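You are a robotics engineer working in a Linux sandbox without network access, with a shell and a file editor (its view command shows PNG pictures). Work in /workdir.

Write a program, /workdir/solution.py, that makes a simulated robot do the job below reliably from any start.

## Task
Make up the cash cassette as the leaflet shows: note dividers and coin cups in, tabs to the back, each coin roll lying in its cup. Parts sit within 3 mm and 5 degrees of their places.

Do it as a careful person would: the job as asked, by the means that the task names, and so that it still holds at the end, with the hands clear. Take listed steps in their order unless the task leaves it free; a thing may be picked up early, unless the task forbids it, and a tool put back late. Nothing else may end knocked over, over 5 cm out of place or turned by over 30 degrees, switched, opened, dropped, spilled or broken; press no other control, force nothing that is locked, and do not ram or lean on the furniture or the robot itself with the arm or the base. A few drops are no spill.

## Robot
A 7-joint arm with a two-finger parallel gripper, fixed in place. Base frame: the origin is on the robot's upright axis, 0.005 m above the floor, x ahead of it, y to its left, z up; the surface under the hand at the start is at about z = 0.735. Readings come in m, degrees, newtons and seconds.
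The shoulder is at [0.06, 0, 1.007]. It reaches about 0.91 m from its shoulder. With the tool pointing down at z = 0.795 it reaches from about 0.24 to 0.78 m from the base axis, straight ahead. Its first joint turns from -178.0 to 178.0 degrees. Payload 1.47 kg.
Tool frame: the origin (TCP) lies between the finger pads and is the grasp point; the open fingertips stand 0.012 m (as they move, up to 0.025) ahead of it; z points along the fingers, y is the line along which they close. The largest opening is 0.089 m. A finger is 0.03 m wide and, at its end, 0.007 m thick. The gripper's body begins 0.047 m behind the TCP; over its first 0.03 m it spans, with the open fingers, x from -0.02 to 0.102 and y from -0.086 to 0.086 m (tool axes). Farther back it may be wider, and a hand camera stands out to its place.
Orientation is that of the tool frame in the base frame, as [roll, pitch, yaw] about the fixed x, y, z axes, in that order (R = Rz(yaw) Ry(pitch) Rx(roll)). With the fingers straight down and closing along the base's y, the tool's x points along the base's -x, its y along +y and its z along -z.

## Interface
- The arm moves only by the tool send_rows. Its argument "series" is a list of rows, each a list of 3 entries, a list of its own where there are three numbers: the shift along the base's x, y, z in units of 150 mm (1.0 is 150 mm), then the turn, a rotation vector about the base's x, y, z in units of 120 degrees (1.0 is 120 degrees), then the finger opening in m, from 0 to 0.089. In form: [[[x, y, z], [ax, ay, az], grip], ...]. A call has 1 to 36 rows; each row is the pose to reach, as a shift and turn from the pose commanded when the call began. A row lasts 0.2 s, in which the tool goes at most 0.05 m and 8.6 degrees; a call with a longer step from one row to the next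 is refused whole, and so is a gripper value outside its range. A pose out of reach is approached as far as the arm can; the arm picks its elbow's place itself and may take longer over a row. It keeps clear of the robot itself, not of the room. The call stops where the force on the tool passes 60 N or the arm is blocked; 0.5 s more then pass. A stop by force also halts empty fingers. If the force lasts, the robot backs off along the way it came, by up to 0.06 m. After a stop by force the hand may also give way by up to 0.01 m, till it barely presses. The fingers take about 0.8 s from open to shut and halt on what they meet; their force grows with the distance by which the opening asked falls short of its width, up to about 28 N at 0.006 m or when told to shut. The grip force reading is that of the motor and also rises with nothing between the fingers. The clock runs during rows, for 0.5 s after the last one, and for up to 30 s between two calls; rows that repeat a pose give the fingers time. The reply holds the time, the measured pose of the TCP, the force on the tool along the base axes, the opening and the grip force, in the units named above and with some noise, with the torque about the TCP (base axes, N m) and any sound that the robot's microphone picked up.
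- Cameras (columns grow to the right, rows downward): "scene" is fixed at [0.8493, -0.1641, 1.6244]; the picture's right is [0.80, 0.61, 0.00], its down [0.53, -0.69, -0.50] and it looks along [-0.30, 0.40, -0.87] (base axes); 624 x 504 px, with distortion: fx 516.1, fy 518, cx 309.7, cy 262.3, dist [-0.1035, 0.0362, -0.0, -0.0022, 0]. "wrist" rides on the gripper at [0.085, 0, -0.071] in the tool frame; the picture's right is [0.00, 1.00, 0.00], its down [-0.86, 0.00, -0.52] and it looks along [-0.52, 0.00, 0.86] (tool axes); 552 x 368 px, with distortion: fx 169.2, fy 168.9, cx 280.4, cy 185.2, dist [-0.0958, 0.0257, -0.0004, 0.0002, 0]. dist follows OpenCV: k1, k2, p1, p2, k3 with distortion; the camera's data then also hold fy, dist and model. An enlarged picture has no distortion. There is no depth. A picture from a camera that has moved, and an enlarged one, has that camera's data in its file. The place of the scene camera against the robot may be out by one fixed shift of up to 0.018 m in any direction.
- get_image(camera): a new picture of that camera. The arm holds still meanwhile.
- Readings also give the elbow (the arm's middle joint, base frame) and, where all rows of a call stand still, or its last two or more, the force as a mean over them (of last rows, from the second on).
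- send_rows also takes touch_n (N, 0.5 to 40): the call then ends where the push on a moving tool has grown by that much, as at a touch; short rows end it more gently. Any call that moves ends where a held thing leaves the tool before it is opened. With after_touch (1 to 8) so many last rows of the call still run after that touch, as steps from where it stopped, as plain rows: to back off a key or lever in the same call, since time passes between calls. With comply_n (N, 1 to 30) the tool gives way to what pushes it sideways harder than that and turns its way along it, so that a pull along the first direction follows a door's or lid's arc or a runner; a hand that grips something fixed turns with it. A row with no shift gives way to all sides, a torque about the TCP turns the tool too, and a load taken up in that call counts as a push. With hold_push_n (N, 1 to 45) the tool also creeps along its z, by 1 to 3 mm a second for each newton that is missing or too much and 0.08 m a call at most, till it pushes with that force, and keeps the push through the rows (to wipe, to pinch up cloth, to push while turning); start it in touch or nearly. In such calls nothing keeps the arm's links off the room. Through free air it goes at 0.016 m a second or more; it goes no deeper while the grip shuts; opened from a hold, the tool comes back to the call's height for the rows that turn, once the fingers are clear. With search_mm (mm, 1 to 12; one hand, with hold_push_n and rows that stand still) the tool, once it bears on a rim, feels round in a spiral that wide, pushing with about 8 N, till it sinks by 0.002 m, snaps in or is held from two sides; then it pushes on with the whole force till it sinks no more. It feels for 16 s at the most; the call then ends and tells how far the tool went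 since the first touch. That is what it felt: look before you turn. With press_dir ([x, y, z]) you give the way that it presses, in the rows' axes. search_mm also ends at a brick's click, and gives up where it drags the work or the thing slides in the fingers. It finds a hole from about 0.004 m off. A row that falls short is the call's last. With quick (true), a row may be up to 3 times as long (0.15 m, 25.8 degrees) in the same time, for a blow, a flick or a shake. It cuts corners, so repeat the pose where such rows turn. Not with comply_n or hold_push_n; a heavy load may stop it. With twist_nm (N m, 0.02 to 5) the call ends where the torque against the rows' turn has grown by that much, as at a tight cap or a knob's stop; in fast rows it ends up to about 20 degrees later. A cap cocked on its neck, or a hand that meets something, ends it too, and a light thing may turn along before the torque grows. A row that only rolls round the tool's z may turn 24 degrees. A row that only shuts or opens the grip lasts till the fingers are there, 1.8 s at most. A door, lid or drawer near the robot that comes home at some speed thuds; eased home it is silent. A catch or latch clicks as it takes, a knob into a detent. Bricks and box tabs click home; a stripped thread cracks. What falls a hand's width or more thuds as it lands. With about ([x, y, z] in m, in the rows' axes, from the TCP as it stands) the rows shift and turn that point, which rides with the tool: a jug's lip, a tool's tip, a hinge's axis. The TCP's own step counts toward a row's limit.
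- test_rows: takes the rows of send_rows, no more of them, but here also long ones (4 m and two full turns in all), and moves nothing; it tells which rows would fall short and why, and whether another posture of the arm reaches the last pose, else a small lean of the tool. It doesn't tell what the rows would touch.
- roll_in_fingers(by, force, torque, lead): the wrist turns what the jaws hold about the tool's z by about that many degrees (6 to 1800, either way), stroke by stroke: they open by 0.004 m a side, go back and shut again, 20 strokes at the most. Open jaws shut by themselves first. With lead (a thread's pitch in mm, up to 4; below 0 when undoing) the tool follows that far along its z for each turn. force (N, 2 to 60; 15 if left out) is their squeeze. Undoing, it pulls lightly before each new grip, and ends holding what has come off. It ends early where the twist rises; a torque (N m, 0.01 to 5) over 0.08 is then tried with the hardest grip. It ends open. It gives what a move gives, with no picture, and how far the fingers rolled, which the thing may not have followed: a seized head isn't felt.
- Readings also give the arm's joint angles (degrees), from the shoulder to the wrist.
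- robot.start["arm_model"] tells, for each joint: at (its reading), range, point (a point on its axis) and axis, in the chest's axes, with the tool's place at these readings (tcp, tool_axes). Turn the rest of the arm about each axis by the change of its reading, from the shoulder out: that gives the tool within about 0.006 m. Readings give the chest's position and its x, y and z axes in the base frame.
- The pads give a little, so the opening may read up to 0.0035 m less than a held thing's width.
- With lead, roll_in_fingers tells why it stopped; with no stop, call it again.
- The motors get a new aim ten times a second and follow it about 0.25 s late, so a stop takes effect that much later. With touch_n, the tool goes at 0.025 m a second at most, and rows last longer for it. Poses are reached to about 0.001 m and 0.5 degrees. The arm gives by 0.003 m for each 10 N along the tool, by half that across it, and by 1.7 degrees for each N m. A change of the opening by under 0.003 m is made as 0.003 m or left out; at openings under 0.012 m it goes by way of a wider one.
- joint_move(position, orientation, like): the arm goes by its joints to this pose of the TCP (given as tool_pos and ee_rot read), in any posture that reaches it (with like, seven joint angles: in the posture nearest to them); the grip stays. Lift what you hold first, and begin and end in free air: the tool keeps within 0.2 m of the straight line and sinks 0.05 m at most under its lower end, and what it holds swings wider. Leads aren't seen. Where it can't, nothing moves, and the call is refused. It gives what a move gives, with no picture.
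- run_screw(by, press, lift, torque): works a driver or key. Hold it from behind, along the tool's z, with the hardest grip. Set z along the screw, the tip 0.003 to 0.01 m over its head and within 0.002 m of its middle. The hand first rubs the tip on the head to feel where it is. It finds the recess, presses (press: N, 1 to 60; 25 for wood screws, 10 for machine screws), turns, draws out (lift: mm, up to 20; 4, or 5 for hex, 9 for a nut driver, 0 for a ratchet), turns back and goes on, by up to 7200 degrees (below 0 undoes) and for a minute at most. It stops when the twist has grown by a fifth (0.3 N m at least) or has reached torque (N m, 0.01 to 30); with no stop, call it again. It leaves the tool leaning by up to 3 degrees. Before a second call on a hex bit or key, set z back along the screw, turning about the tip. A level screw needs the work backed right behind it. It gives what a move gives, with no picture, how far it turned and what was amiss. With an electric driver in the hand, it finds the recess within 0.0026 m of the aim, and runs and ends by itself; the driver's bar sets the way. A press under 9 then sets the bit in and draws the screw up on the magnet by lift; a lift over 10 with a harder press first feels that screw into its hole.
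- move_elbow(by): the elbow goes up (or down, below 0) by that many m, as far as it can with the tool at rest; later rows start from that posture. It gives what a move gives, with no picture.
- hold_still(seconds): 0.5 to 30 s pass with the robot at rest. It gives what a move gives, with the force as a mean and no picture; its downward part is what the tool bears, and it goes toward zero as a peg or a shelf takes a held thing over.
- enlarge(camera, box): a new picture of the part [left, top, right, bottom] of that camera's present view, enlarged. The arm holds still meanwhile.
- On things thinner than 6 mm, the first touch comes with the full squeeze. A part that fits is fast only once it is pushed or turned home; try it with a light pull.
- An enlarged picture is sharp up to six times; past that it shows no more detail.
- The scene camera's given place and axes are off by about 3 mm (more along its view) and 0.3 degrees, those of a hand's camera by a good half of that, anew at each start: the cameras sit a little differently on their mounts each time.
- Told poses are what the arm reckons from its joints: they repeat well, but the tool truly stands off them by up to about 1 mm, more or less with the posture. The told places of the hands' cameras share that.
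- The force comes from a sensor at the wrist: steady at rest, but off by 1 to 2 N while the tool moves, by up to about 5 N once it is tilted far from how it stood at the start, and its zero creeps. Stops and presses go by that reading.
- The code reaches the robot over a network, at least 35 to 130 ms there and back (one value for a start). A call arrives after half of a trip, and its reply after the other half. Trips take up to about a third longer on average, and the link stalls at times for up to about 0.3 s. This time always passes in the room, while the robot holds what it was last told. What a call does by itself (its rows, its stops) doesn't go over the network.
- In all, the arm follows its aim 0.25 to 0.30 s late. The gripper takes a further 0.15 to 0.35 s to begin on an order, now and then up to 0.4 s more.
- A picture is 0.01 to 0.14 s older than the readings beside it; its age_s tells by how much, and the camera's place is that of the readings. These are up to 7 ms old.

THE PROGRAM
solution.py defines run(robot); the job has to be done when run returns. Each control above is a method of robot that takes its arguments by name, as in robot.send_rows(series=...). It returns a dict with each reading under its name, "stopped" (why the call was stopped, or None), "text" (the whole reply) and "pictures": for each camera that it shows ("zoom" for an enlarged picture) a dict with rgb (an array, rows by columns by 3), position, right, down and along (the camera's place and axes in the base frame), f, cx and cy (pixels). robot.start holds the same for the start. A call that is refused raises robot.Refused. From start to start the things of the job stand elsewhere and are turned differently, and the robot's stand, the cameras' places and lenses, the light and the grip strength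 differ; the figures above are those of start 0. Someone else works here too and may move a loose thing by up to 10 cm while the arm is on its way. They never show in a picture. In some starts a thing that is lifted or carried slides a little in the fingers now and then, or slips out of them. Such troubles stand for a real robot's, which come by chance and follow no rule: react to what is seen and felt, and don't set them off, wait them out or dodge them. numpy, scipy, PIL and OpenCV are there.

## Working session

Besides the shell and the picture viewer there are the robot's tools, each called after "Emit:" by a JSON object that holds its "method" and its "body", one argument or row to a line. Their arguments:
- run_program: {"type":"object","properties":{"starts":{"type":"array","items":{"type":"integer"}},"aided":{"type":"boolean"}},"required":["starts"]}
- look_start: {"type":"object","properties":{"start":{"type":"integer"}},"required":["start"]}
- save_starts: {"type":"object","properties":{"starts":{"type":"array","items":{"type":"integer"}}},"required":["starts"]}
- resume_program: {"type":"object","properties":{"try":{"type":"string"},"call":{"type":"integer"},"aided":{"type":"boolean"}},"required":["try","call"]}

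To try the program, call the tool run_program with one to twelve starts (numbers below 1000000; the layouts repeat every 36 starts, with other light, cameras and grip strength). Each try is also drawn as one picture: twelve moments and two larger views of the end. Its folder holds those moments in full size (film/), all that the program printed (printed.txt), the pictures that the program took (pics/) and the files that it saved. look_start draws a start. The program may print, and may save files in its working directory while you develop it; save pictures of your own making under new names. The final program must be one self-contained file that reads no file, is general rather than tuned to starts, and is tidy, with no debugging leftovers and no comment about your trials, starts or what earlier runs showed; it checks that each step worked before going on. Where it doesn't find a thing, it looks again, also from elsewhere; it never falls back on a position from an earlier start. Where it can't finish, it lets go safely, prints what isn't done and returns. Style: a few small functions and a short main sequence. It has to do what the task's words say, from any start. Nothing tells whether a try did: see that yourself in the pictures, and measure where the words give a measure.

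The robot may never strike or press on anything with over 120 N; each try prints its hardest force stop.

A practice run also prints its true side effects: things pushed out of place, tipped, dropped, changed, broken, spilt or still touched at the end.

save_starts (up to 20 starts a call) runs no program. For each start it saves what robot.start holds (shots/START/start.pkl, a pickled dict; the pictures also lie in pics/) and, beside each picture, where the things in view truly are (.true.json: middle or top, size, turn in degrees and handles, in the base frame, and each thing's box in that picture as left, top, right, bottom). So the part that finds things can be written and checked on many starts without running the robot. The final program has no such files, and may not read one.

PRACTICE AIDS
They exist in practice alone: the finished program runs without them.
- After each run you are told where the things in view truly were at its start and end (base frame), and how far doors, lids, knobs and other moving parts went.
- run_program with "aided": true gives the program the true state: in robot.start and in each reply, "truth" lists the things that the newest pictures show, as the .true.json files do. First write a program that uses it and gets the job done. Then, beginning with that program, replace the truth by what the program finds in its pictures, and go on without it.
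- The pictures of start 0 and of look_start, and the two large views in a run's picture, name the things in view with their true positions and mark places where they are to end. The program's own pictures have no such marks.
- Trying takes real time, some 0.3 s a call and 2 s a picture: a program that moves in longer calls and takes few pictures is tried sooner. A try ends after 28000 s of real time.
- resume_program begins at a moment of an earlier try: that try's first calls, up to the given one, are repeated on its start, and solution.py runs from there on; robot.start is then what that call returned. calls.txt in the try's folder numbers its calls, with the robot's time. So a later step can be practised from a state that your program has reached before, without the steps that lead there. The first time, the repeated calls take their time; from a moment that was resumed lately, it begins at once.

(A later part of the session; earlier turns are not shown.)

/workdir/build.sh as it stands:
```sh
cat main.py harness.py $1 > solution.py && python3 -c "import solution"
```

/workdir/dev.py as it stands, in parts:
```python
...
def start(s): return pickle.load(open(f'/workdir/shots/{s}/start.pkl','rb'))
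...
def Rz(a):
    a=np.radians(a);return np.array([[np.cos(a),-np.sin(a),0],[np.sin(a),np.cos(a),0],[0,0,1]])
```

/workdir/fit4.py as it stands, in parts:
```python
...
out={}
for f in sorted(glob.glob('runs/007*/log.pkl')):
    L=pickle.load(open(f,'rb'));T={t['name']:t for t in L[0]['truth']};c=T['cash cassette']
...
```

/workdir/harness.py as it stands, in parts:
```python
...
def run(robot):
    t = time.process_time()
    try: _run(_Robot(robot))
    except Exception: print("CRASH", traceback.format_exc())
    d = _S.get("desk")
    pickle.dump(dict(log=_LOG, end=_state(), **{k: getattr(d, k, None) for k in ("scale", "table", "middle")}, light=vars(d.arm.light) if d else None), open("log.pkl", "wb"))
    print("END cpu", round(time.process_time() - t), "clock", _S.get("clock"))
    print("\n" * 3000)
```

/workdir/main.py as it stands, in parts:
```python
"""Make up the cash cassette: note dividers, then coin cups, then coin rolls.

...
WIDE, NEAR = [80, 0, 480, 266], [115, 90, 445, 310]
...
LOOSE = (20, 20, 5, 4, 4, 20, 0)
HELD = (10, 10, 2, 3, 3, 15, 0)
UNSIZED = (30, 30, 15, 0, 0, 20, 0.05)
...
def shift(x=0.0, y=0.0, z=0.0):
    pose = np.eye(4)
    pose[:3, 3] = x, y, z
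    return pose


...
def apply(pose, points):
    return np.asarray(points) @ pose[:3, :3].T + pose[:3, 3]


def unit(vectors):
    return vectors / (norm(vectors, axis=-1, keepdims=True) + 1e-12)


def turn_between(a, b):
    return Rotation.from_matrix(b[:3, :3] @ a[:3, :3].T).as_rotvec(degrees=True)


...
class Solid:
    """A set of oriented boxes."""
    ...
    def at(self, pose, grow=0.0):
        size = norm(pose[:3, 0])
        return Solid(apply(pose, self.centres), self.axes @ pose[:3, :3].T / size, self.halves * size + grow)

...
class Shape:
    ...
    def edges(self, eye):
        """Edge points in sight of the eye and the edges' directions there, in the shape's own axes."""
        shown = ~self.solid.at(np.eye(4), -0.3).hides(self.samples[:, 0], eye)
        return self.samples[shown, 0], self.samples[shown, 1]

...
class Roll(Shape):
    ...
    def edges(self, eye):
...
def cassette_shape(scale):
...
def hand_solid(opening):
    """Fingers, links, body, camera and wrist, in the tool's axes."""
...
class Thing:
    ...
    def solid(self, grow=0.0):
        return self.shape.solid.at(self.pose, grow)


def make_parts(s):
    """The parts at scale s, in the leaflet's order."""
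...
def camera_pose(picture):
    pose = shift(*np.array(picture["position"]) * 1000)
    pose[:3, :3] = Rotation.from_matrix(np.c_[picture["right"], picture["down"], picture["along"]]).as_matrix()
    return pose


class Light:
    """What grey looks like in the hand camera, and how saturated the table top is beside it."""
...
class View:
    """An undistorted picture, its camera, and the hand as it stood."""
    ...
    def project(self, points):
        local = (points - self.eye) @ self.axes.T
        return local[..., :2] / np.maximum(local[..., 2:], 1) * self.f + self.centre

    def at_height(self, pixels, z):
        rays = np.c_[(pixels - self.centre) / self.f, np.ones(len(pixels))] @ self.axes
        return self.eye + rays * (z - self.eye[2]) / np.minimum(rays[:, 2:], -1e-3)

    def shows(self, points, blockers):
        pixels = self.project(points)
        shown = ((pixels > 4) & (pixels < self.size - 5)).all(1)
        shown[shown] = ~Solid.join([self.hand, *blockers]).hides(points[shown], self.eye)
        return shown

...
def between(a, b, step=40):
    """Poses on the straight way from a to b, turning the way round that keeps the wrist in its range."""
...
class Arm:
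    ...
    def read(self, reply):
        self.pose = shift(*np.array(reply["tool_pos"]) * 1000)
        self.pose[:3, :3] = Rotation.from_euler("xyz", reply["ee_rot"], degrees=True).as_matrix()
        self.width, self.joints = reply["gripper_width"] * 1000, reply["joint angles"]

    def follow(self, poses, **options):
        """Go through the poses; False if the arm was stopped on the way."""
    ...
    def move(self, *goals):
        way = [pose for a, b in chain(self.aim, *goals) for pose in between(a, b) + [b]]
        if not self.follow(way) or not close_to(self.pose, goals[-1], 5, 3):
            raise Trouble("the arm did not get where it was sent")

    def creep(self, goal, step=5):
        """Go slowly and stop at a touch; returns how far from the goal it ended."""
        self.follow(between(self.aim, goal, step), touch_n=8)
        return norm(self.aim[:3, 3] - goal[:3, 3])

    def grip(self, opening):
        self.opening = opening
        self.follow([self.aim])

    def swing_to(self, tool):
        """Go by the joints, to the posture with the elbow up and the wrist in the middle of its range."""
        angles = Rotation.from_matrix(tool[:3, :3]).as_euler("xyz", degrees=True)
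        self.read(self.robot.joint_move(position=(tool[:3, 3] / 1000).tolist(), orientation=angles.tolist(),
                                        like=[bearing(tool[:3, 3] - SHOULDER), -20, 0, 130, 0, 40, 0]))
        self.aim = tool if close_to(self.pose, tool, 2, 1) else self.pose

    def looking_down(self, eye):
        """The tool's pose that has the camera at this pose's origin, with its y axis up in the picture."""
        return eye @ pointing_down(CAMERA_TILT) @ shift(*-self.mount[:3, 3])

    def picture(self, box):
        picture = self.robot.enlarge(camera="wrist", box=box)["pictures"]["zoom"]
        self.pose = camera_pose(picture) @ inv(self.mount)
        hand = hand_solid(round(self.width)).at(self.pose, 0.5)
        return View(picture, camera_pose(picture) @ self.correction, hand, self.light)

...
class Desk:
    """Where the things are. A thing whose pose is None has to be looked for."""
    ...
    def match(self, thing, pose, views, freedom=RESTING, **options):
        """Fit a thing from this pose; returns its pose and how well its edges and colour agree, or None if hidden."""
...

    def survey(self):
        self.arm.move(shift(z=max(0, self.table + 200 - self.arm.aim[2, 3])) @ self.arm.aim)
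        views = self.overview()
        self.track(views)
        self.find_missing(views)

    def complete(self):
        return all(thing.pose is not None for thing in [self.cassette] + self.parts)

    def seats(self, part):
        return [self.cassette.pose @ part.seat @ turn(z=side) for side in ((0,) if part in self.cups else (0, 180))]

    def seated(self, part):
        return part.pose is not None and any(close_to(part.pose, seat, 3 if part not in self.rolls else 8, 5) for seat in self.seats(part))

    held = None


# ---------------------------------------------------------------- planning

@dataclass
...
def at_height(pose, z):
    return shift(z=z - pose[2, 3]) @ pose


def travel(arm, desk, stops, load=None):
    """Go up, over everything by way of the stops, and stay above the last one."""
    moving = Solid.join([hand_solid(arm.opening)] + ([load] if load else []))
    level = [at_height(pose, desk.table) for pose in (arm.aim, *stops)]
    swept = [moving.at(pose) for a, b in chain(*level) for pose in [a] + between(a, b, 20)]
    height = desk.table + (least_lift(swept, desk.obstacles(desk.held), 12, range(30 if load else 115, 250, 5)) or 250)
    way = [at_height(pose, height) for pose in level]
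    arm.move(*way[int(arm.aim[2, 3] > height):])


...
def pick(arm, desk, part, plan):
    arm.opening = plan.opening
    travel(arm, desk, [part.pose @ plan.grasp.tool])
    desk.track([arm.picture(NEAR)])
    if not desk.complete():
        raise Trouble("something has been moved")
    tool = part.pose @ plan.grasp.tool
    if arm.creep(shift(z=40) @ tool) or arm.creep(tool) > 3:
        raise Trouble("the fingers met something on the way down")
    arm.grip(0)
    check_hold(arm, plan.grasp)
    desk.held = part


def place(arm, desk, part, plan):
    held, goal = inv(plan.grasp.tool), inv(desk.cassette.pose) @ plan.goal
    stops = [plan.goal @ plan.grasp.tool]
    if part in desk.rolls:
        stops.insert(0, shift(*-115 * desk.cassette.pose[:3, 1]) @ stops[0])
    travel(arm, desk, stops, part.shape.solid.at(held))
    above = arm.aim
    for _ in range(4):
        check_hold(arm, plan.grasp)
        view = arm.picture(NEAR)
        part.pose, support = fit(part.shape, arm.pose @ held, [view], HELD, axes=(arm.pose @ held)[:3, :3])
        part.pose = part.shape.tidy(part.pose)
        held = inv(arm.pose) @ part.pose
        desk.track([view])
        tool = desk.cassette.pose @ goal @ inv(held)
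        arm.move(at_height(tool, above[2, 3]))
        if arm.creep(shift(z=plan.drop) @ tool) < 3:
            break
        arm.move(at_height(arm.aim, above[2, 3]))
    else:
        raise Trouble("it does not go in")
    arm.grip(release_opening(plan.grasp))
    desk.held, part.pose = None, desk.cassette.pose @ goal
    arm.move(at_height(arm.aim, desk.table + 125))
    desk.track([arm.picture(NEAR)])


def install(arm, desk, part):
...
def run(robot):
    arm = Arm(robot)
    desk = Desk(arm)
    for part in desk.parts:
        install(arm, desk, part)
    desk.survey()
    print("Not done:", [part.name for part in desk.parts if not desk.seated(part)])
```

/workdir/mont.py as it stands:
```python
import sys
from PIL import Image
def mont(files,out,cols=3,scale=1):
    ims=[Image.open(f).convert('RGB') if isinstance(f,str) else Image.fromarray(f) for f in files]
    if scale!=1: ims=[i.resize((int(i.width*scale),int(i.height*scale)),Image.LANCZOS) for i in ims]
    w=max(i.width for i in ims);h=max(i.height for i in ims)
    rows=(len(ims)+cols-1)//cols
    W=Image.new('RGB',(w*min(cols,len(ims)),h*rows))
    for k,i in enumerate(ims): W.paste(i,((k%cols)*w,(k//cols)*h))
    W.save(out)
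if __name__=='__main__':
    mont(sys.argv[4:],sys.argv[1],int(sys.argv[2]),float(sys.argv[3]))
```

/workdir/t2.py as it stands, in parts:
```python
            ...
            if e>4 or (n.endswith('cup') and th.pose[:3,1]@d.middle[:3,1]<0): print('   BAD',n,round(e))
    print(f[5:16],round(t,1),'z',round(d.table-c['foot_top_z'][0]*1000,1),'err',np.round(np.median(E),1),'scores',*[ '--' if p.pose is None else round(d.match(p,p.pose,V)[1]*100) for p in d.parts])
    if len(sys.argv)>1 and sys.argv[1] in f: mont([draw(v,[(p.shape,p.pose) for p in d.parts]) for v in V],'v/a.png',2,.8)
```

```bash
cd /workdir && python3 -c "
import dev
m=dev.start(0)['arm_model']
for k,v in m.items():
    if isinstance(v,list) and isinstance(v[0],dict):
        for j in v: print(j)
    else: print(k,v)
"; grep "#.* q=\|^==" runs/008_start45/printed.txt | sed 's/F=.*g=/g=/' | sed -n 24,52p | cut -c1-150; echo; grep "#.* q=\|^==\|TEXT\|CRASH" runs/008_start37/printed.txt | sed 's/F=.*g=/g=/' | sed -n 16,46p | cut -c1-190; grep -v "^$" runs/008_start37/printed.txt | tail -12
```

```text
at [92.45, -37.92, -64.68, 126.22, -35.12, 75.36, -136.48]
range [[-175.0, 175.0], [-116.0, 118.0], [-175.0, 175.0], [-3.0, 181.0], [-175.0, 175.0], [-95.0, 178.0], [-175.0, 175.0]]
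point [[0.06, 0.0, 0.0], [0.06, 0.0, 0.0], [0.0677, -0.1799, 0.2311], [0.1143, -0.1602, 0.2449], [0.3969, 0.0467, 0.2193], [0.3969, 0.0467, 0.2193], [0.452, 0.0989, 0.1222]]
axis [[0.0, 0.0, 1.0], [-0.9991, -0.0427, 0.0], [0.0262, -0.614, 0.7889], [-0.4577, 0.6942, 0.5555], [0.7015, 0.6658, -0.254], [-0.6886, 0.7251, -0.001], [-0.0003, -0.0017, -1.0]]
slides [False, False, False, False, False, False, False]
tcp [0.452, 0.0986, -0.0276]
tool_axes [[-1.0, 0.0, 0.0003], [0.0, 1.0, -0.0017], [-0.0003, -0.0017, -1.0]]
  #33 send_rows n=14 T t=67.6 p=[593.3 431.1 828.6] g=4.4 q=[ 46  36  -7 101  29  14 -30] 
  #34 send_rows n=1  t=68.9 p=[592.  432.1 828.5] g=12.0 q=[ 46  36  -7 101  29  14 -30] 
  #35 send_rows n=3  t=70.2 p=[592.1 431.4 872.1] g=12.0 q=[ 48  32 -10 101  26  20 -27] 
==  note divider 3 70.2
  #37 send_rows n=14  t=74.3 p=[886.9 123.6 871.8] g=20.0 q=[ -4  67  15  47  42  37 -77] 
  #39 send_rows n=2 T t=75.7 p=[887.3 124.7 864. ] g=20.0 q=[ -4  68  15  47  42  36 -78] 
  #40 send_rows n=9 T t=78.2 p=[887.3 125.2 824.1] g=20.0 q=[ -4  72  16  45  42  34 -80] 
  #41 send_rows n=1  t=79.6 p=[887.1 125.2 824. ] g=4.4 q=[ -4  72  16  46  42  34 -80] 
  #42 send_rows n=12  t=83.0 p=[662.2 347.2 892.8] g=4.4 q=[  -7   42   51  102   75  -11 -106] 
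  #44 send_rows n=2  t=84.3 p=[662.9 346.8 892.2] g=4.4 q=[  -8   43   53  101   74  -13 -108] 
  #45 send_rows n=13 T t=87.6 p=[662.3 347.  827. ] g=4.4 q=[ -16   64   67  102   56  -26 -108] 
  #46 send_rows n=1  t=88.9 p=[662.5 346.8 827.1] g=12.0 q=[ -16   64   67  102   56  -26 -108] 
  #47 send_rows n=3  t=90.2 p=[662.7 346.4 872.3] g=12.0 q=[ -14   53   63  101   70  -20 -112] 
==  2 euro cup 90.2
  #49 send_rows n=12  t=93.7 p=[383.3 572.4 871.5] g=14.8 q=[  36   61   64   68  104  -58 -130] 
  #51 send_rows n=9 T t=96.4 p=[383.7 573.3 831. ] g=14.8 q=[  36   63   61   72  101  -54 -126] 
  #52 send_rows n=9 T t=98.9 p=[383.7 572.8 791.4] g=14.8 q=[  37   65   58   74   98  -50 -122] 
  #53 send_rows n=1  t=100.4 p=[383.6 572.9 791.2] g=3.2 q=[  37   65   58   74   98  -50 -121] 
  #54 send_rows n=7  t=102.5 p=[394.4 462.7 867.3] g=3.2 q=[  15   45   66  103  103  -48 -112] 
  #56 send_rows n=2  t=103.8 p=[394.3 463.  867.3] g=3.2 q=[  14   45   67  103  104  -47 -113] 
  #57 send_rows n=14 T t=107.3 p=[394.7 463.6 797.7] g=3.2 q=[  19   48   58  109   92  -41 -100] 
  #58 send_rows n=1  t=108.6 p=[394.6 463.4 797.7] g=12.0 q=[  19   48   58  109   92  -41 -100] 
  #59 send_rows n=3  t=109.9 p=[393.7 462.8 872. ] g=12.0 q=[  14   44   66  103  105  -47 -114] 
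==  1 euro cup 109.9
  #61 send_rows n=20  t=114.8 p=[560.1 173.1 864.4] g=18.8 q=[ 27  72  17  30 138 -95 -57] 
  #62 send_rows n=1  t=116.1 p=[560. 173. 865.] g=26.8 q=[ 27  72  18  30 138 -95 -57] 
  #63 send_rows n=7  t=117.5 p=[560.9 169.6 864.2] g=18.8 q=[ 28  73  13  27 142 -96 -58] 
  #64 send_rows n=1  t=118.6 p=[560.9 169.7 864.2] g=26.8 q=[ 28  73  13  27 142 -96 -58] 
  #65 send_rows n=7  t=120.1 p=[560.5 166.3 864.2] g=18.8 q=[ 28  73  12  27 143 -96 -58] 

  #23 send_rows n=3  t=48.0 p=[547.3 494.6 866.2] g=12.2 q=[ 60  34 -15 100  27  17 -23] 
==  note divider 2 48.0
  #25 send_rows n=15  t=52.1 p=[853.4  47.2 861.9] g=20.1 q=[  1  65  -8  41  35  56 -63] 
  #27 send_rows n=1 T t=53.2 p=[854.9  49.  858.6] g=20.1 q=[  1  67  -8  39  35  58 -63] 
  #28 send_rows n=9 T t=55.7 p=[855.1  48.9 818.8] g=20.1 q=[  1  70  -6  40  35  54 -65] 
  #29 send_rows n=1  t=57.1 p=[855.1  48.9 818.9] g=4.2 q=[  1  70  -6  40  35  54 -65] 
  #30 send_rows n=15  t=59.3 p=[821.8 103.3 886.2] g=0.0 q=[  7  52  -7  61  35  49 -63] stopped in row 5: the held thing left the tool; the commanded pose is now the measured one
    TEXT ['stopped in row 5: the held thing left the tool; the commanded pose is now the measured one']
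  #31 send_rows n=1  t=60.7 p=[821.8 103.5 886.6] g=12.2 q=[  7  52  -7  61  35  49 -63] 
  #32 send_rows n=3  t=62.0 p=[822.2 103.1 941.6] g=12.2 q=[  7  50  -8  57  32  55 -59] 
  #33 send_rows n=20  t=66.7 p=[179.  454.8 986. ] g=88.9 q=[ 31 -22  49 138  -9  34  52] 
  #35 send_rows n=8  t=69.0 p=[445.4 461.2 986.1] g=88.9 q=[ 15   9  38 117 -28  29  36] 
  #37 send_rows n=10  t=71.9 p=[632.  201.1 986.8] g=88.9 q=[-11   9  30 116  11  27 -28] 
  #39 send_rows n=8  t=74.3 p=[540.7 -48.4 986.1] g=88.9 q=[-26 -11  12 133  39  43 -75] 
  #41 send_rows n=9  t=78.4 p=[818.5   0.1 861.8] g=19.8 q=[-14  58  15  56  17  54 -70] 
  #43 send_rows n=2 T t=79.7 p=[813.5   2.9 859.1] g=19.8 q=[-13  53  14  65  18  46 -65] 
  #44 send_rows n=1  t=80.9 p=[813.6   2.8 859.1] g=27.7 q=[-13  53  14  65  18  46 -65] 
  #45 send_rows n=4  t=82.4 p=[813.7   2.9 861.5] g=19.8 q=[-13  53  14  65  18  46 -65] 
  #47 send_rows n=1 T t=83.5 p=[814.1   3.9 860. ] g=19.8 q=[-13  53  14  66  18  45 -65] 
  #48 send_rows n=9 T t=86.0 p=[814.    3.7 819.7] g=19.8 q=[-13  56  14  66  19  41 -67] 
  #49 send_rows n=1  t=87.5 p=[814.    3.7 819.6] g=4.2 q=[-13  56  14  66  19  41 -67] 
  #50 send_rows n=16  t=91.5 p=[628.4 423.4 886.1] g=4.2 q=[ 29  34   8  95   7  22 -20] 
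  #52 send_rows n=2  t=92.8 p=[627.2 424.3 886.2] g=4.2 q=[ 30  34   7  96   7  20 -18] 
  #53 send_rows n=14 T t=96.6 p=[628.3 424.1 825.8] g=4.2 q=[ 31  40   7  97  10  13 -22] stopped in row 14: the force on the tool changed by as much as was asked; the commanded pose now lie
  #54 send_rows n=3  t=97.8 p=[627.1 424.3 887. ] g=4.2 q=[ 32  34   5  96   9  21 -20] 
  #56 send_rows n=2  t=99.1 p=[623.4 427.  886.7] g=4.2 q=[ 37  33   0  96   7  20 -11] 
  #57 send_rows n=14 T t=102.8 p=[623.3 426.8 827.5] g=4.2 q=[ 36  40   1  97   8  13 -11] stopped in row 14: the force on the tool changed by as much as was asked; the commanded pose now li
  #58 send_rows n=3  t=104.1 p=[623.6 426.2 885.7] g=4.2 q=[ 36  34   0  97   7  20 -10] 
  #60 send_rows n=2  t=105.3 p=[627.4 422.6 885.4] g=4.2 q=[ 30  34   7  95   9  22 -21] 
  #61 send_rows n=14 T t=109.3 p=[628.4 423.4 826. ] g=4.2 q=[ 30  40   8  96   9  15 -22] stopped in row 14: the force on the tool changed by as much as was asked; the commanded pose now li
  #62 send_rows n=3  t=110.5 p=[626.7 422.8 886.6] g=4.2 q=[ 30  34   7  95   8  22 -20] 
    ~~~~~~~~~~~^^^^^^^^^^^^
  File "solution.py", line 537, in follow
    reply = self.robot.send_rows(series=rows, **options)
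  File "solution.py", line 876, in f
    r = getattr(s.r, k)(**kw); s.last = r
           ~~~~~~~~~~~~^^
Refused: 0.0969 is not a number from 0 to 0.089
END cpu 17 clock 130.0
```

```bash
cd /workdir && cat > lg.py <<'EOF'
from main import *
import main,pickle,glob,sys,time
from mont import mont
np.set_printoptions(precision=1,suppress=True,linewidth=220)
def rel(a,b):
    d=inv(a)@b;return np.r_[d[:3,3],Rotation.from_matrix(d[:3,:3]).as_rotvec(degrees=True)]
def draw(v,items,k=2):
    im=cv2.resize(np.clip(v.rgb*1.3,0,255).astype(np.uint8),None,fx=k,fy=k,interpolation=cv2.INTER_CUBIC)
    items=[(s,q) for s,q in items if q is not None]
    for sh,pose in items:
        P,_=sh.edges(apply(inv(pose),v.eye));P=apply(pose,P);P=P[v.shows(P,[s.solid.at(q) for s,q in items if q is not pose])]
        for x,y in (v.project(P)+.5)*k-.5: im[int(round(y)),int(round(x))]=(255,0,255)
    return im
class Run:
    def __init__(s,name):
        s.dir=sorted(glob.glob(f'runs/*{name}'))[-1];s.d=pickle.load(open(s.dir+'/log.pkl','rb'));s.L=s.d['log']
        s.light=Light();vars(s.light).update(s.d['light'])
    def view(s,i):
        e=s.L[i];p=dict(e['pic']);p['rgb']=cv2.imdecode(p['png'],1)
        return View(p,camera_pose(p)@e['corr'],hand_solid(round(e['width'])).at(e['pose'],.5),s.light)
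    def desk(s,i,when='before'):
        d=Desk.__new__(Desk);d.scale,d.table,d.middle=s.d['scale'],s.d['table'],s.d['middle']
        d.cassette=Thing('cassette','black',cassette_shape(d.scale));d.dividers,d.cups,d.rolls=make_parts(d.scale);d.parts=d.dividers+d.cups+d.rolls
        st=s.L[i].get(when) or s.d['end'];d.held=None
        for t in [d.cassette]+d.parts:
            t.pose=st[t.name]
            if t.name==s.L[i]['held']: d.held=t
        d.fixed=[Solid(*x) for x in s.d.get('fixed',[])];return d
    def show(s,idx,cols=3,k=1,over=True,out='v/a.png'):
        ims=[]
        for i in idx:
            d=s.desk(i,'after');im=draw(s.view(i),[(t.shape,t.pose) for t in [d.cassette]+d.parts] if over else [],k)
            cv2.putText(im,f"{i} #{s.L[i]['call']}",(3,14),0,.5,(255,255,0));ims.append(im)
        mont(ims,out,cols)
    def truth(s,i,word):
        return [(t['name'],t['centre'],t['yaw'],t['tilt'],t['foot_top_z']) for t in s.L[i]['truth'] if word in t['name']]
if __name__=='__main__':
    Run(sys.argv[1]).show([int(a) for a in sys.argv[2].split(',')],*[eval(a) for a in sys.argv[3:]])
EOF
sed -n '/== *note divider 2/,/#62/p' runs/008_start37/printed.txt | grep -v " q=" | cut -c1-160; python3 lg.py 008_start37 9,12,13,14,16,17
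```

```text
==  note divider 2 48.0
  PLAN note divider 2 at [418.1 -75.2  40.9] tcp [ 0.   4.8 36.3] z [-0.0, -0.5, -0.87] w 4.2 open 20.2 drop 0.5 cost 0.1
  #26 PIC 9 pose-aim [ 0.2  0.5  0.1 -0.  -0.  -0. ]
      track note divider 2 0.97 [ 0.3 -2.7  0.3 -0.2 -0.2  0.2] 
      track note divider 3 0.68 [ 0.1  7.6  0.  -0.  -0.1  1.1] 
    TEXT ['stopped in row 5: the held thing left the tool; the commanded pose is now the measured one']
note divider 2: the arm did not get where it was sent
  #34 PIC 10 pose-aim [-0.1 -0.  -0.7  0.3 -0.   0.1]
  #36 PIC 11 pose-aim [ 0.1 -0.2 -0.7  0.3 -0.   0.2]
  #38 PIC 12 pose-aim [-0.2 -0.4 -0.   0.3 -0.   0.2]
  #40 PIC 13 pose-aim [-0.3  0.3 -0.5  0.3 -0.   0.2]
      track cassette 0.96 [-0.1 -0.1  0.1 -0.1  0.1 -0. ] 
      track note divider 3 0.79 [-0.1 -7.5 -0.2  0.1 -0.  -1.1] 
      track 2 cent roll 0.68 [-1.4  0.1 -0.2  0.   0.  -2. ] 
  PLAN note divider 2 at [ 421.8 -133.9   41.3] tcp [-0.  -4.8 36.3] z [0.0, 0.5, -0.87] w 4.2 open 20.2 drop 0.5 cost 0.1
  #42 PIC 14 pose-aim [ 0.1  0.3 -0.5  0.  -0.1  0.2]
      track note divider 2 0.91 [-5.3 -0.5  0.3  0.  -0.1 -6.7] 
note divider 2: the fingers met something on the way down
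  PLAN note divider 2 at [ 416.5 -134.9   41.6] tcp [-0.  -4.8 36.3] z [0.0, 0.5, -0.87] w 4.2 open 20.2 drop 0.5 cost 0.1
  #46 PIC 15 pose-aim [ 0.6  0.1 -0.4  0.1 -0.   0. ]
      track note divider 2 0.89 [ 0.2  0.9  0.4  0.  -0.3 -0.1] 
  #51 PIC 16 pose-aim [ 0.3 -0.3 -0.6  0.2  0.2  0.1]
      held 0.74 [ 0.5 -0.5  1.  -0.6 -0.2  1.8]
      track cassette 0.92 [-0.4  0.  -0.2  0.1  0.   0. ] 
  #55 PIC 17 pose-aim [-1.3  0.3  0.3  0.2  0.6 -0.5]
      held 0.77 [2.3 1.4 0.1 0.6 0.1 5. ]
      track cassette 0.89 [ 0.3  0.1  0.2  0.  -0.   0. ] 
  #59 PIC 18 pose-aim [ 0.  -0.3 -1.2  0.1  0.   0.1]
      held 0.80 [-2.2  0.6  0.7  0.1 -0.3 -6.3]
      track cassette 0.90 [-0.  -0.  -0.3  0.1 -0.   0. ] 
```

View /workdir/v/a.png

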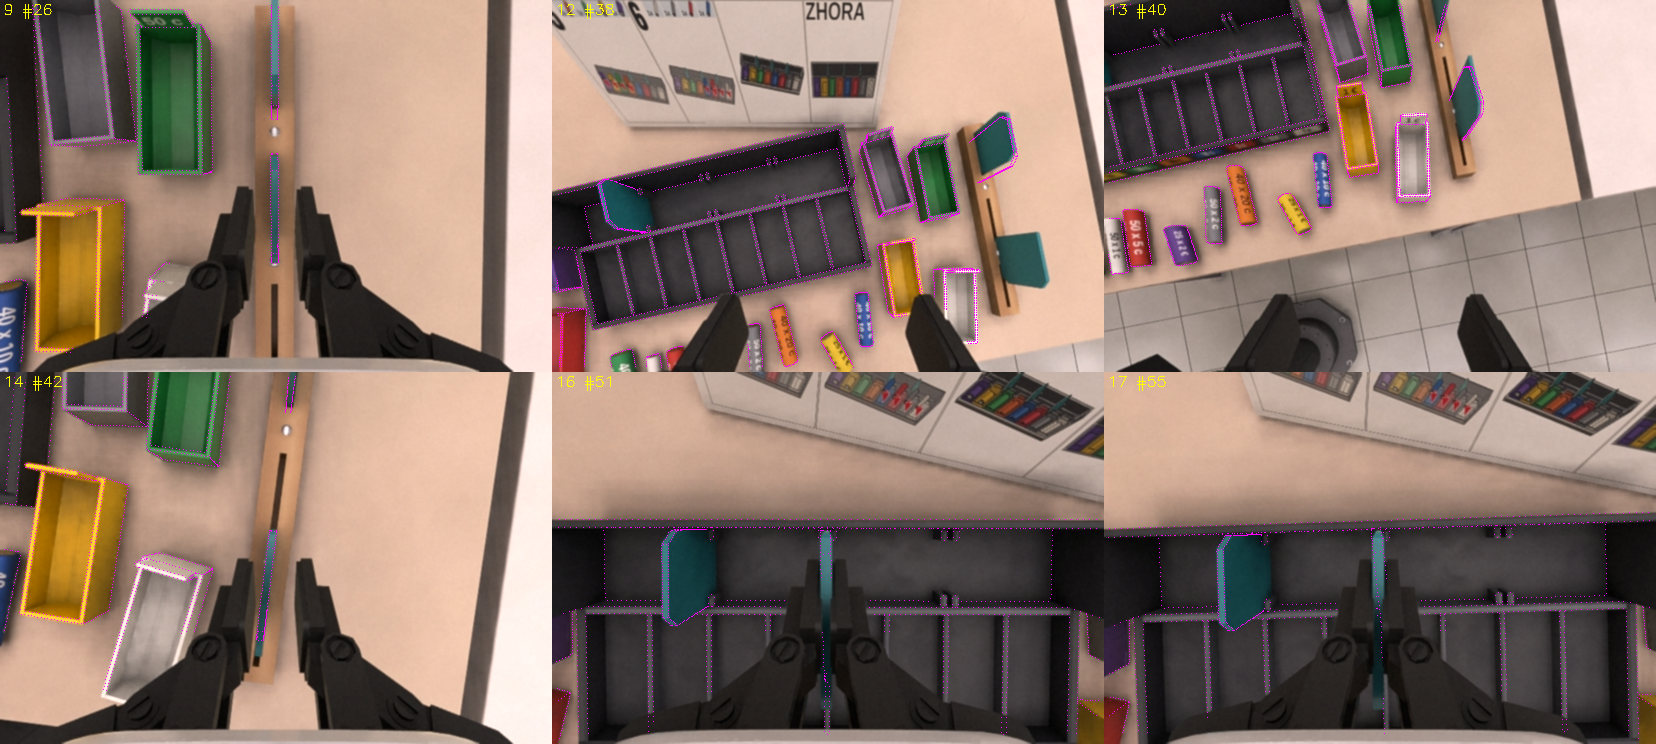

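```bash
cd /workdir && cat > kin.py <<'EOF'
from lg import *
import dev,re
m=dev.start(0)['arm_model'];AT=np.array(m['at']);RG=np.array(m['range']);PT=np.array(m['point'])*1000+[0,0,1007];AX=unit(np.array(m['axis']))
T0=shift(*np.array(m['tcp'])*1000+[0,0,1007]);T0[:3,:3]=Rotation.from_matrix(np.array(m['tool_axes']).T).as_matrix()
def fk(q):
    R=np.eye(3);t=np.zeros(3);ax=[];pt=[];Rs=Rotation.from_rotvec(AX*(q-AT)[:,None],degrees=True).as_matrix()
    for k in range(7):
        ax.append(R@AX[k]);pt.append(R@PT[k]+t)
        t=t+R@(PT[k]-Rs[k]@PT[k]);R=R@Rs[k]
    T=np.eye(4);T[:3,:3]=R;T[:3,3]=t;T=T@T0
    ax=np.array(ax);J=np.r_[np.cross(ax,T[:3,3]-np.array(pt)).T/1000,ax.T]
    return T,J
def ik(q,G,W=np.ones(7),n=12):
    q=np.array(q,float)
    for _ in range(n):
        T,J=fk(q);e=np.r_[(G-T)[:3,3]/1000,np.radians(turn_between(T,G))]
        if norm(e)<2e-4: break
        d=np.degrees(W*(J.T@np.linalg.solve(J*W@J.T+1e-5*np.eye(6),e)));d*=min(1,10/abs(d).max())
        q=np.clip(q+d,RG[:,0],RG[:,1])
    return q,norm(e)<3e-3
if __name__=='__main__':
    r=Run('008_start45');Q={}
    for l in open(r.dir+'/printed.txt'):
        x=re.match(r'\s+#(\d+) .* q=\[(.*?)\]',l)
        if x: Q[int(x[1])]=np.array(x[2].split(),float)
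    for a,b in zip(r.L[:18],r.L[1:]):
        q=Q[a['call']-1]
        for p in between(a['aim'],b['aim'],20): q,ok=ik(q,p)
        print(b['call'],q.round(),Q[b['call']-1],ok)
EOF
python3 kin.py; sed -n 1,3p runs/008_start45/calls.txt | cut -c1-300
```

```text
4 [ 63.   4. -22. 141.  46.   7. -51.] [ 61.   4. -21. 141.  44.   7. -49.] True
6 [ 56. -16.  27. 137. -25.  37.  63.] [ 57. -16.  27. 137. -25.  37.  64.] True
8 [ 44.   7.  10. 117. -20.  27.  31.] [ 42.   7.  12. 117. -21.  27.  32.] True
10 [ 18.   8.   3. 116.  19.  28. -32.] [ 17.   8.   3. 116.  19.  28. -33.] True
12 [  3. -11. -13. 133.  33.  40. -71.] [  2. -11. -12. 134.  33.  40. -71.] True
14 [ -0.  39.  -9.  85.  44.  45. -82.] [  2.  39. -12.  85.  46.  46. -83.] True
19 [ 66.  30. -19. 103.  22.  19. -14.] [ 65.  30. -17. 104.  19.  19. -12.] True
24 [ 65.  32. -18. 103.  19.  18. -11.] [ 65.  32. -18. 103.  20.  18. -12.] True
26 [  2.  53.  -5.  61.  35.  50. -67.] [  2.  53.  -6.  61.  35.  50. -66.] True
31 [ 49.  30. -11. 101.  24.  22. -27.] [ 50.  30. -12. 101.  25.  22. -27.] True
36 [ 49.  32. -11. 101.  27.  20. -27.] [ 48.  32. -10. 101.  26.  20. -27.] True
38 [ -4.  67.  14.  48.  42.  37. -77.] [ -4.  67.  15.  47.  42.  37. -77.] True
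43 [  -8.   43.   52.  102.   73.  -12. -105.] [  -7.   42.   51.  102.   75.  -11. -106.] True
48 [ -14.   53.   63.  101.   69.  -20. -111.] [ -14.   53.   63.  101.   70.  -20. -112.] True
50 [  36.   61.   64.   69.  104.  -58. -130.] [  36.   61.   64.   68.  104.  -58. -130.] True
55 [  16.   44.   65.  103.  103.  -47. -112.] [  15.   45.   66.  103.  103.  -48. -112.] True
60 [  14.   45.   67.  102.  105.  -48. -114.] [  14.   44.   66.  103.  105.  -47. -114.] True
94 [ 46.  42.  58. 108. 103. -63. -67.] [ 41.  48.  66. 109.  97. -70. -65.] True
1 3.7 s joint_move
2 3.9 s enlarge
3 6.5 s send_rows
```

```bash
cd /workdir && cat > ed.py <<'EOF'
class Ed:
    def __init__(s,f='main.py'): s.f=f;s.s=open(f).read()
    def __call__(s,a,b):
        assert s.s.count(a)>=1,a
        s.s=s.s.replace(a,b);open(s.f,'w').write(s.s)
    def span(s,a,z,b):
        i=s.s.index(a);j=s.s.index(z,i) if z else len(s.s);s.s=s.s[:i]+b+s.s[j:];open(s.f,'w').write(s.s)
EOF
python3 - <<'EOF'
from ed import Ed
rep=Ed()
rep("HELD = (10, 10, 2, 3, 3, 15, 0)","HELD = (5, 0.15, 5, 0.2, 5, 0.2, 0)")
rep('''HELD, axes=(arm.pose @ held)[:3, :3])''','''HELD, axes=arm.pose[:3, :3], searches=([0, 2, 4],) * (0 if part in desk.dividers else 2))''')
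rep('''        self.opening = opening
        self.follow''','''        self.opening = min(opening, 89)
        self.follow''')
rep('''    arm.opening = plan.opening
''','''    if arm.joints[5] < 0 or abs(arm.joints[2]) > 35 or abs(arm.joints[4]) > 90:
        desk.go_home()
    arm.opening = plan.opening
''')
rep('''    def survey(self):
        self.arm.move(shift(z=max(0, self.table + 200 - self.arm.aim[2, 3])) @ self.arm.aim)
''','''    def go_home(self):
        self.arm.follow(between(self.arm.aim, at_height(self.arm.aim, self.table + 220)))
        self.arm.swing_to(self.arm.looking_down(self.middle @ shift(0, -100, 330)))

    def survey(self):
        self.go_home()
''')
rep('''    if arm.creep(shift(z=40) @ tool) or arm.creep(tool) > 3:''','''    arm.move(at_height(tool, arm.aim[2, 3]))
    if arm.creep(tool) > 3:''')
rep('''    travel(arm, desk, [part.pose @ plan.grasp.tool])
''','''    travel(arm, desk, [part.pose @ plan.grasp.tool])
''')
rep("range(30 if load else 115, 250, 5)","range(30 if load else 125, 250, 5)")
rep('''    arm.grip(0)
    check_hold''','''    arm.grip(0)
    arm.picture(NEAR)
    check_hold''')
rep('''    for part in desk.parts:
        install(arm, desk, part)
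''','''    for part in desk.parts:
        install(arm, desk, part)
        if not desk.seated(part) and part in desk.cups: break
''')
rep('''    for _ in range(4):
        try:
            if not desk.complete():
                desk.survey()''','''    for _ in range(3):
        try:
            if not desk.complete():
                desk.survey()
                desk.gone = [p for p in desk.parts if p.pose is None]''')
rep("return all(thing.pose is not None for","return all(thing.pose is not None or thing in self.gone for")
rep("    held = None\n\n\n","    held = None\n    gone = ()\n\n\n")
h=Ed('harness.py')
h('light=vars(d.arm.light) if d else None)','light=vars(d.arm.light) if d else None, fixed=[(x.centres, x.axes, x.halves) for x in getattr(d, "fixed", [])])')
EOF
sh build.sh; python3 -c "
import dev,numpy as np
for s in range(36):
    p=dev.start(s)['pictures']['scene'];c=dev.truth(s)['cash cassette'];print(s,np.round((p['position']-np.array(c['centre']))@dev.Rz(c['yaw']),2),end='; ')
"
```

```text
0 [ 0.57 -0.19  0.86]; 1 [-0.78 -0.26  0.64]; 2 [ 0.69 -0.39  0.73]; 3 [-0.52 -0.3   0.9 ]; 4 [-1.06 -0.23  0.84]; 5 [ 0.77 -0.75  0.94]; 6 [ 0.73 -0.47  0.65]; 7 [ 0.5  -0.52  0.84]; 8 [ 0.88 -0.56  0.97]; 9 [-0.52 -0.56  0.82]; 10 [ 0.64 -0.51  0.73]; 11 [-0.57 -0.3   0.89]; 12 [ 0.83 -0.16  0.6 ]; 13 [ 0.58 -0.18  0.87]; 14 [-1.07 -0.55  0.78]; 15 [ 0.71 -0.36  0.73]; 16 [ 0.71 -0.41  0.72]; 17 [ 0.72 -0.35  0.71]; 18 [ 0.54 -0.38  0.93]; 19 [-0.63 -0.32  0.84]; 20 [ 0.65 -0.59  0.7 ]; 21 [ 0.63 -1.01  0.81]; 22 [ 0.53 -0.69  0.64]; 23 [ 0.67 -0.43  0.78]; 24 [ 0.99 -0.92  1.24]; 25 [ 0.79 -0.24  0.63]; 26 [-0.66 -0.46  0.77]; 27 [ 0.42 -0.63  0.77]; 28 [ 0.77 -0.8   0.92]; 29 [-0.9  -0.78  0.76]; 30 [ 0.73 -0.44  0.59]; 31 [ 0.62 -0.33  0.87]; 32 [ 0.7  -0.53  0.61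]; 33 [ 0.66 -0.41  0.82]; 34 [ 0.65 -0.41  0.75]; 35 [ 0.62 -0.14  0.84]; 
```

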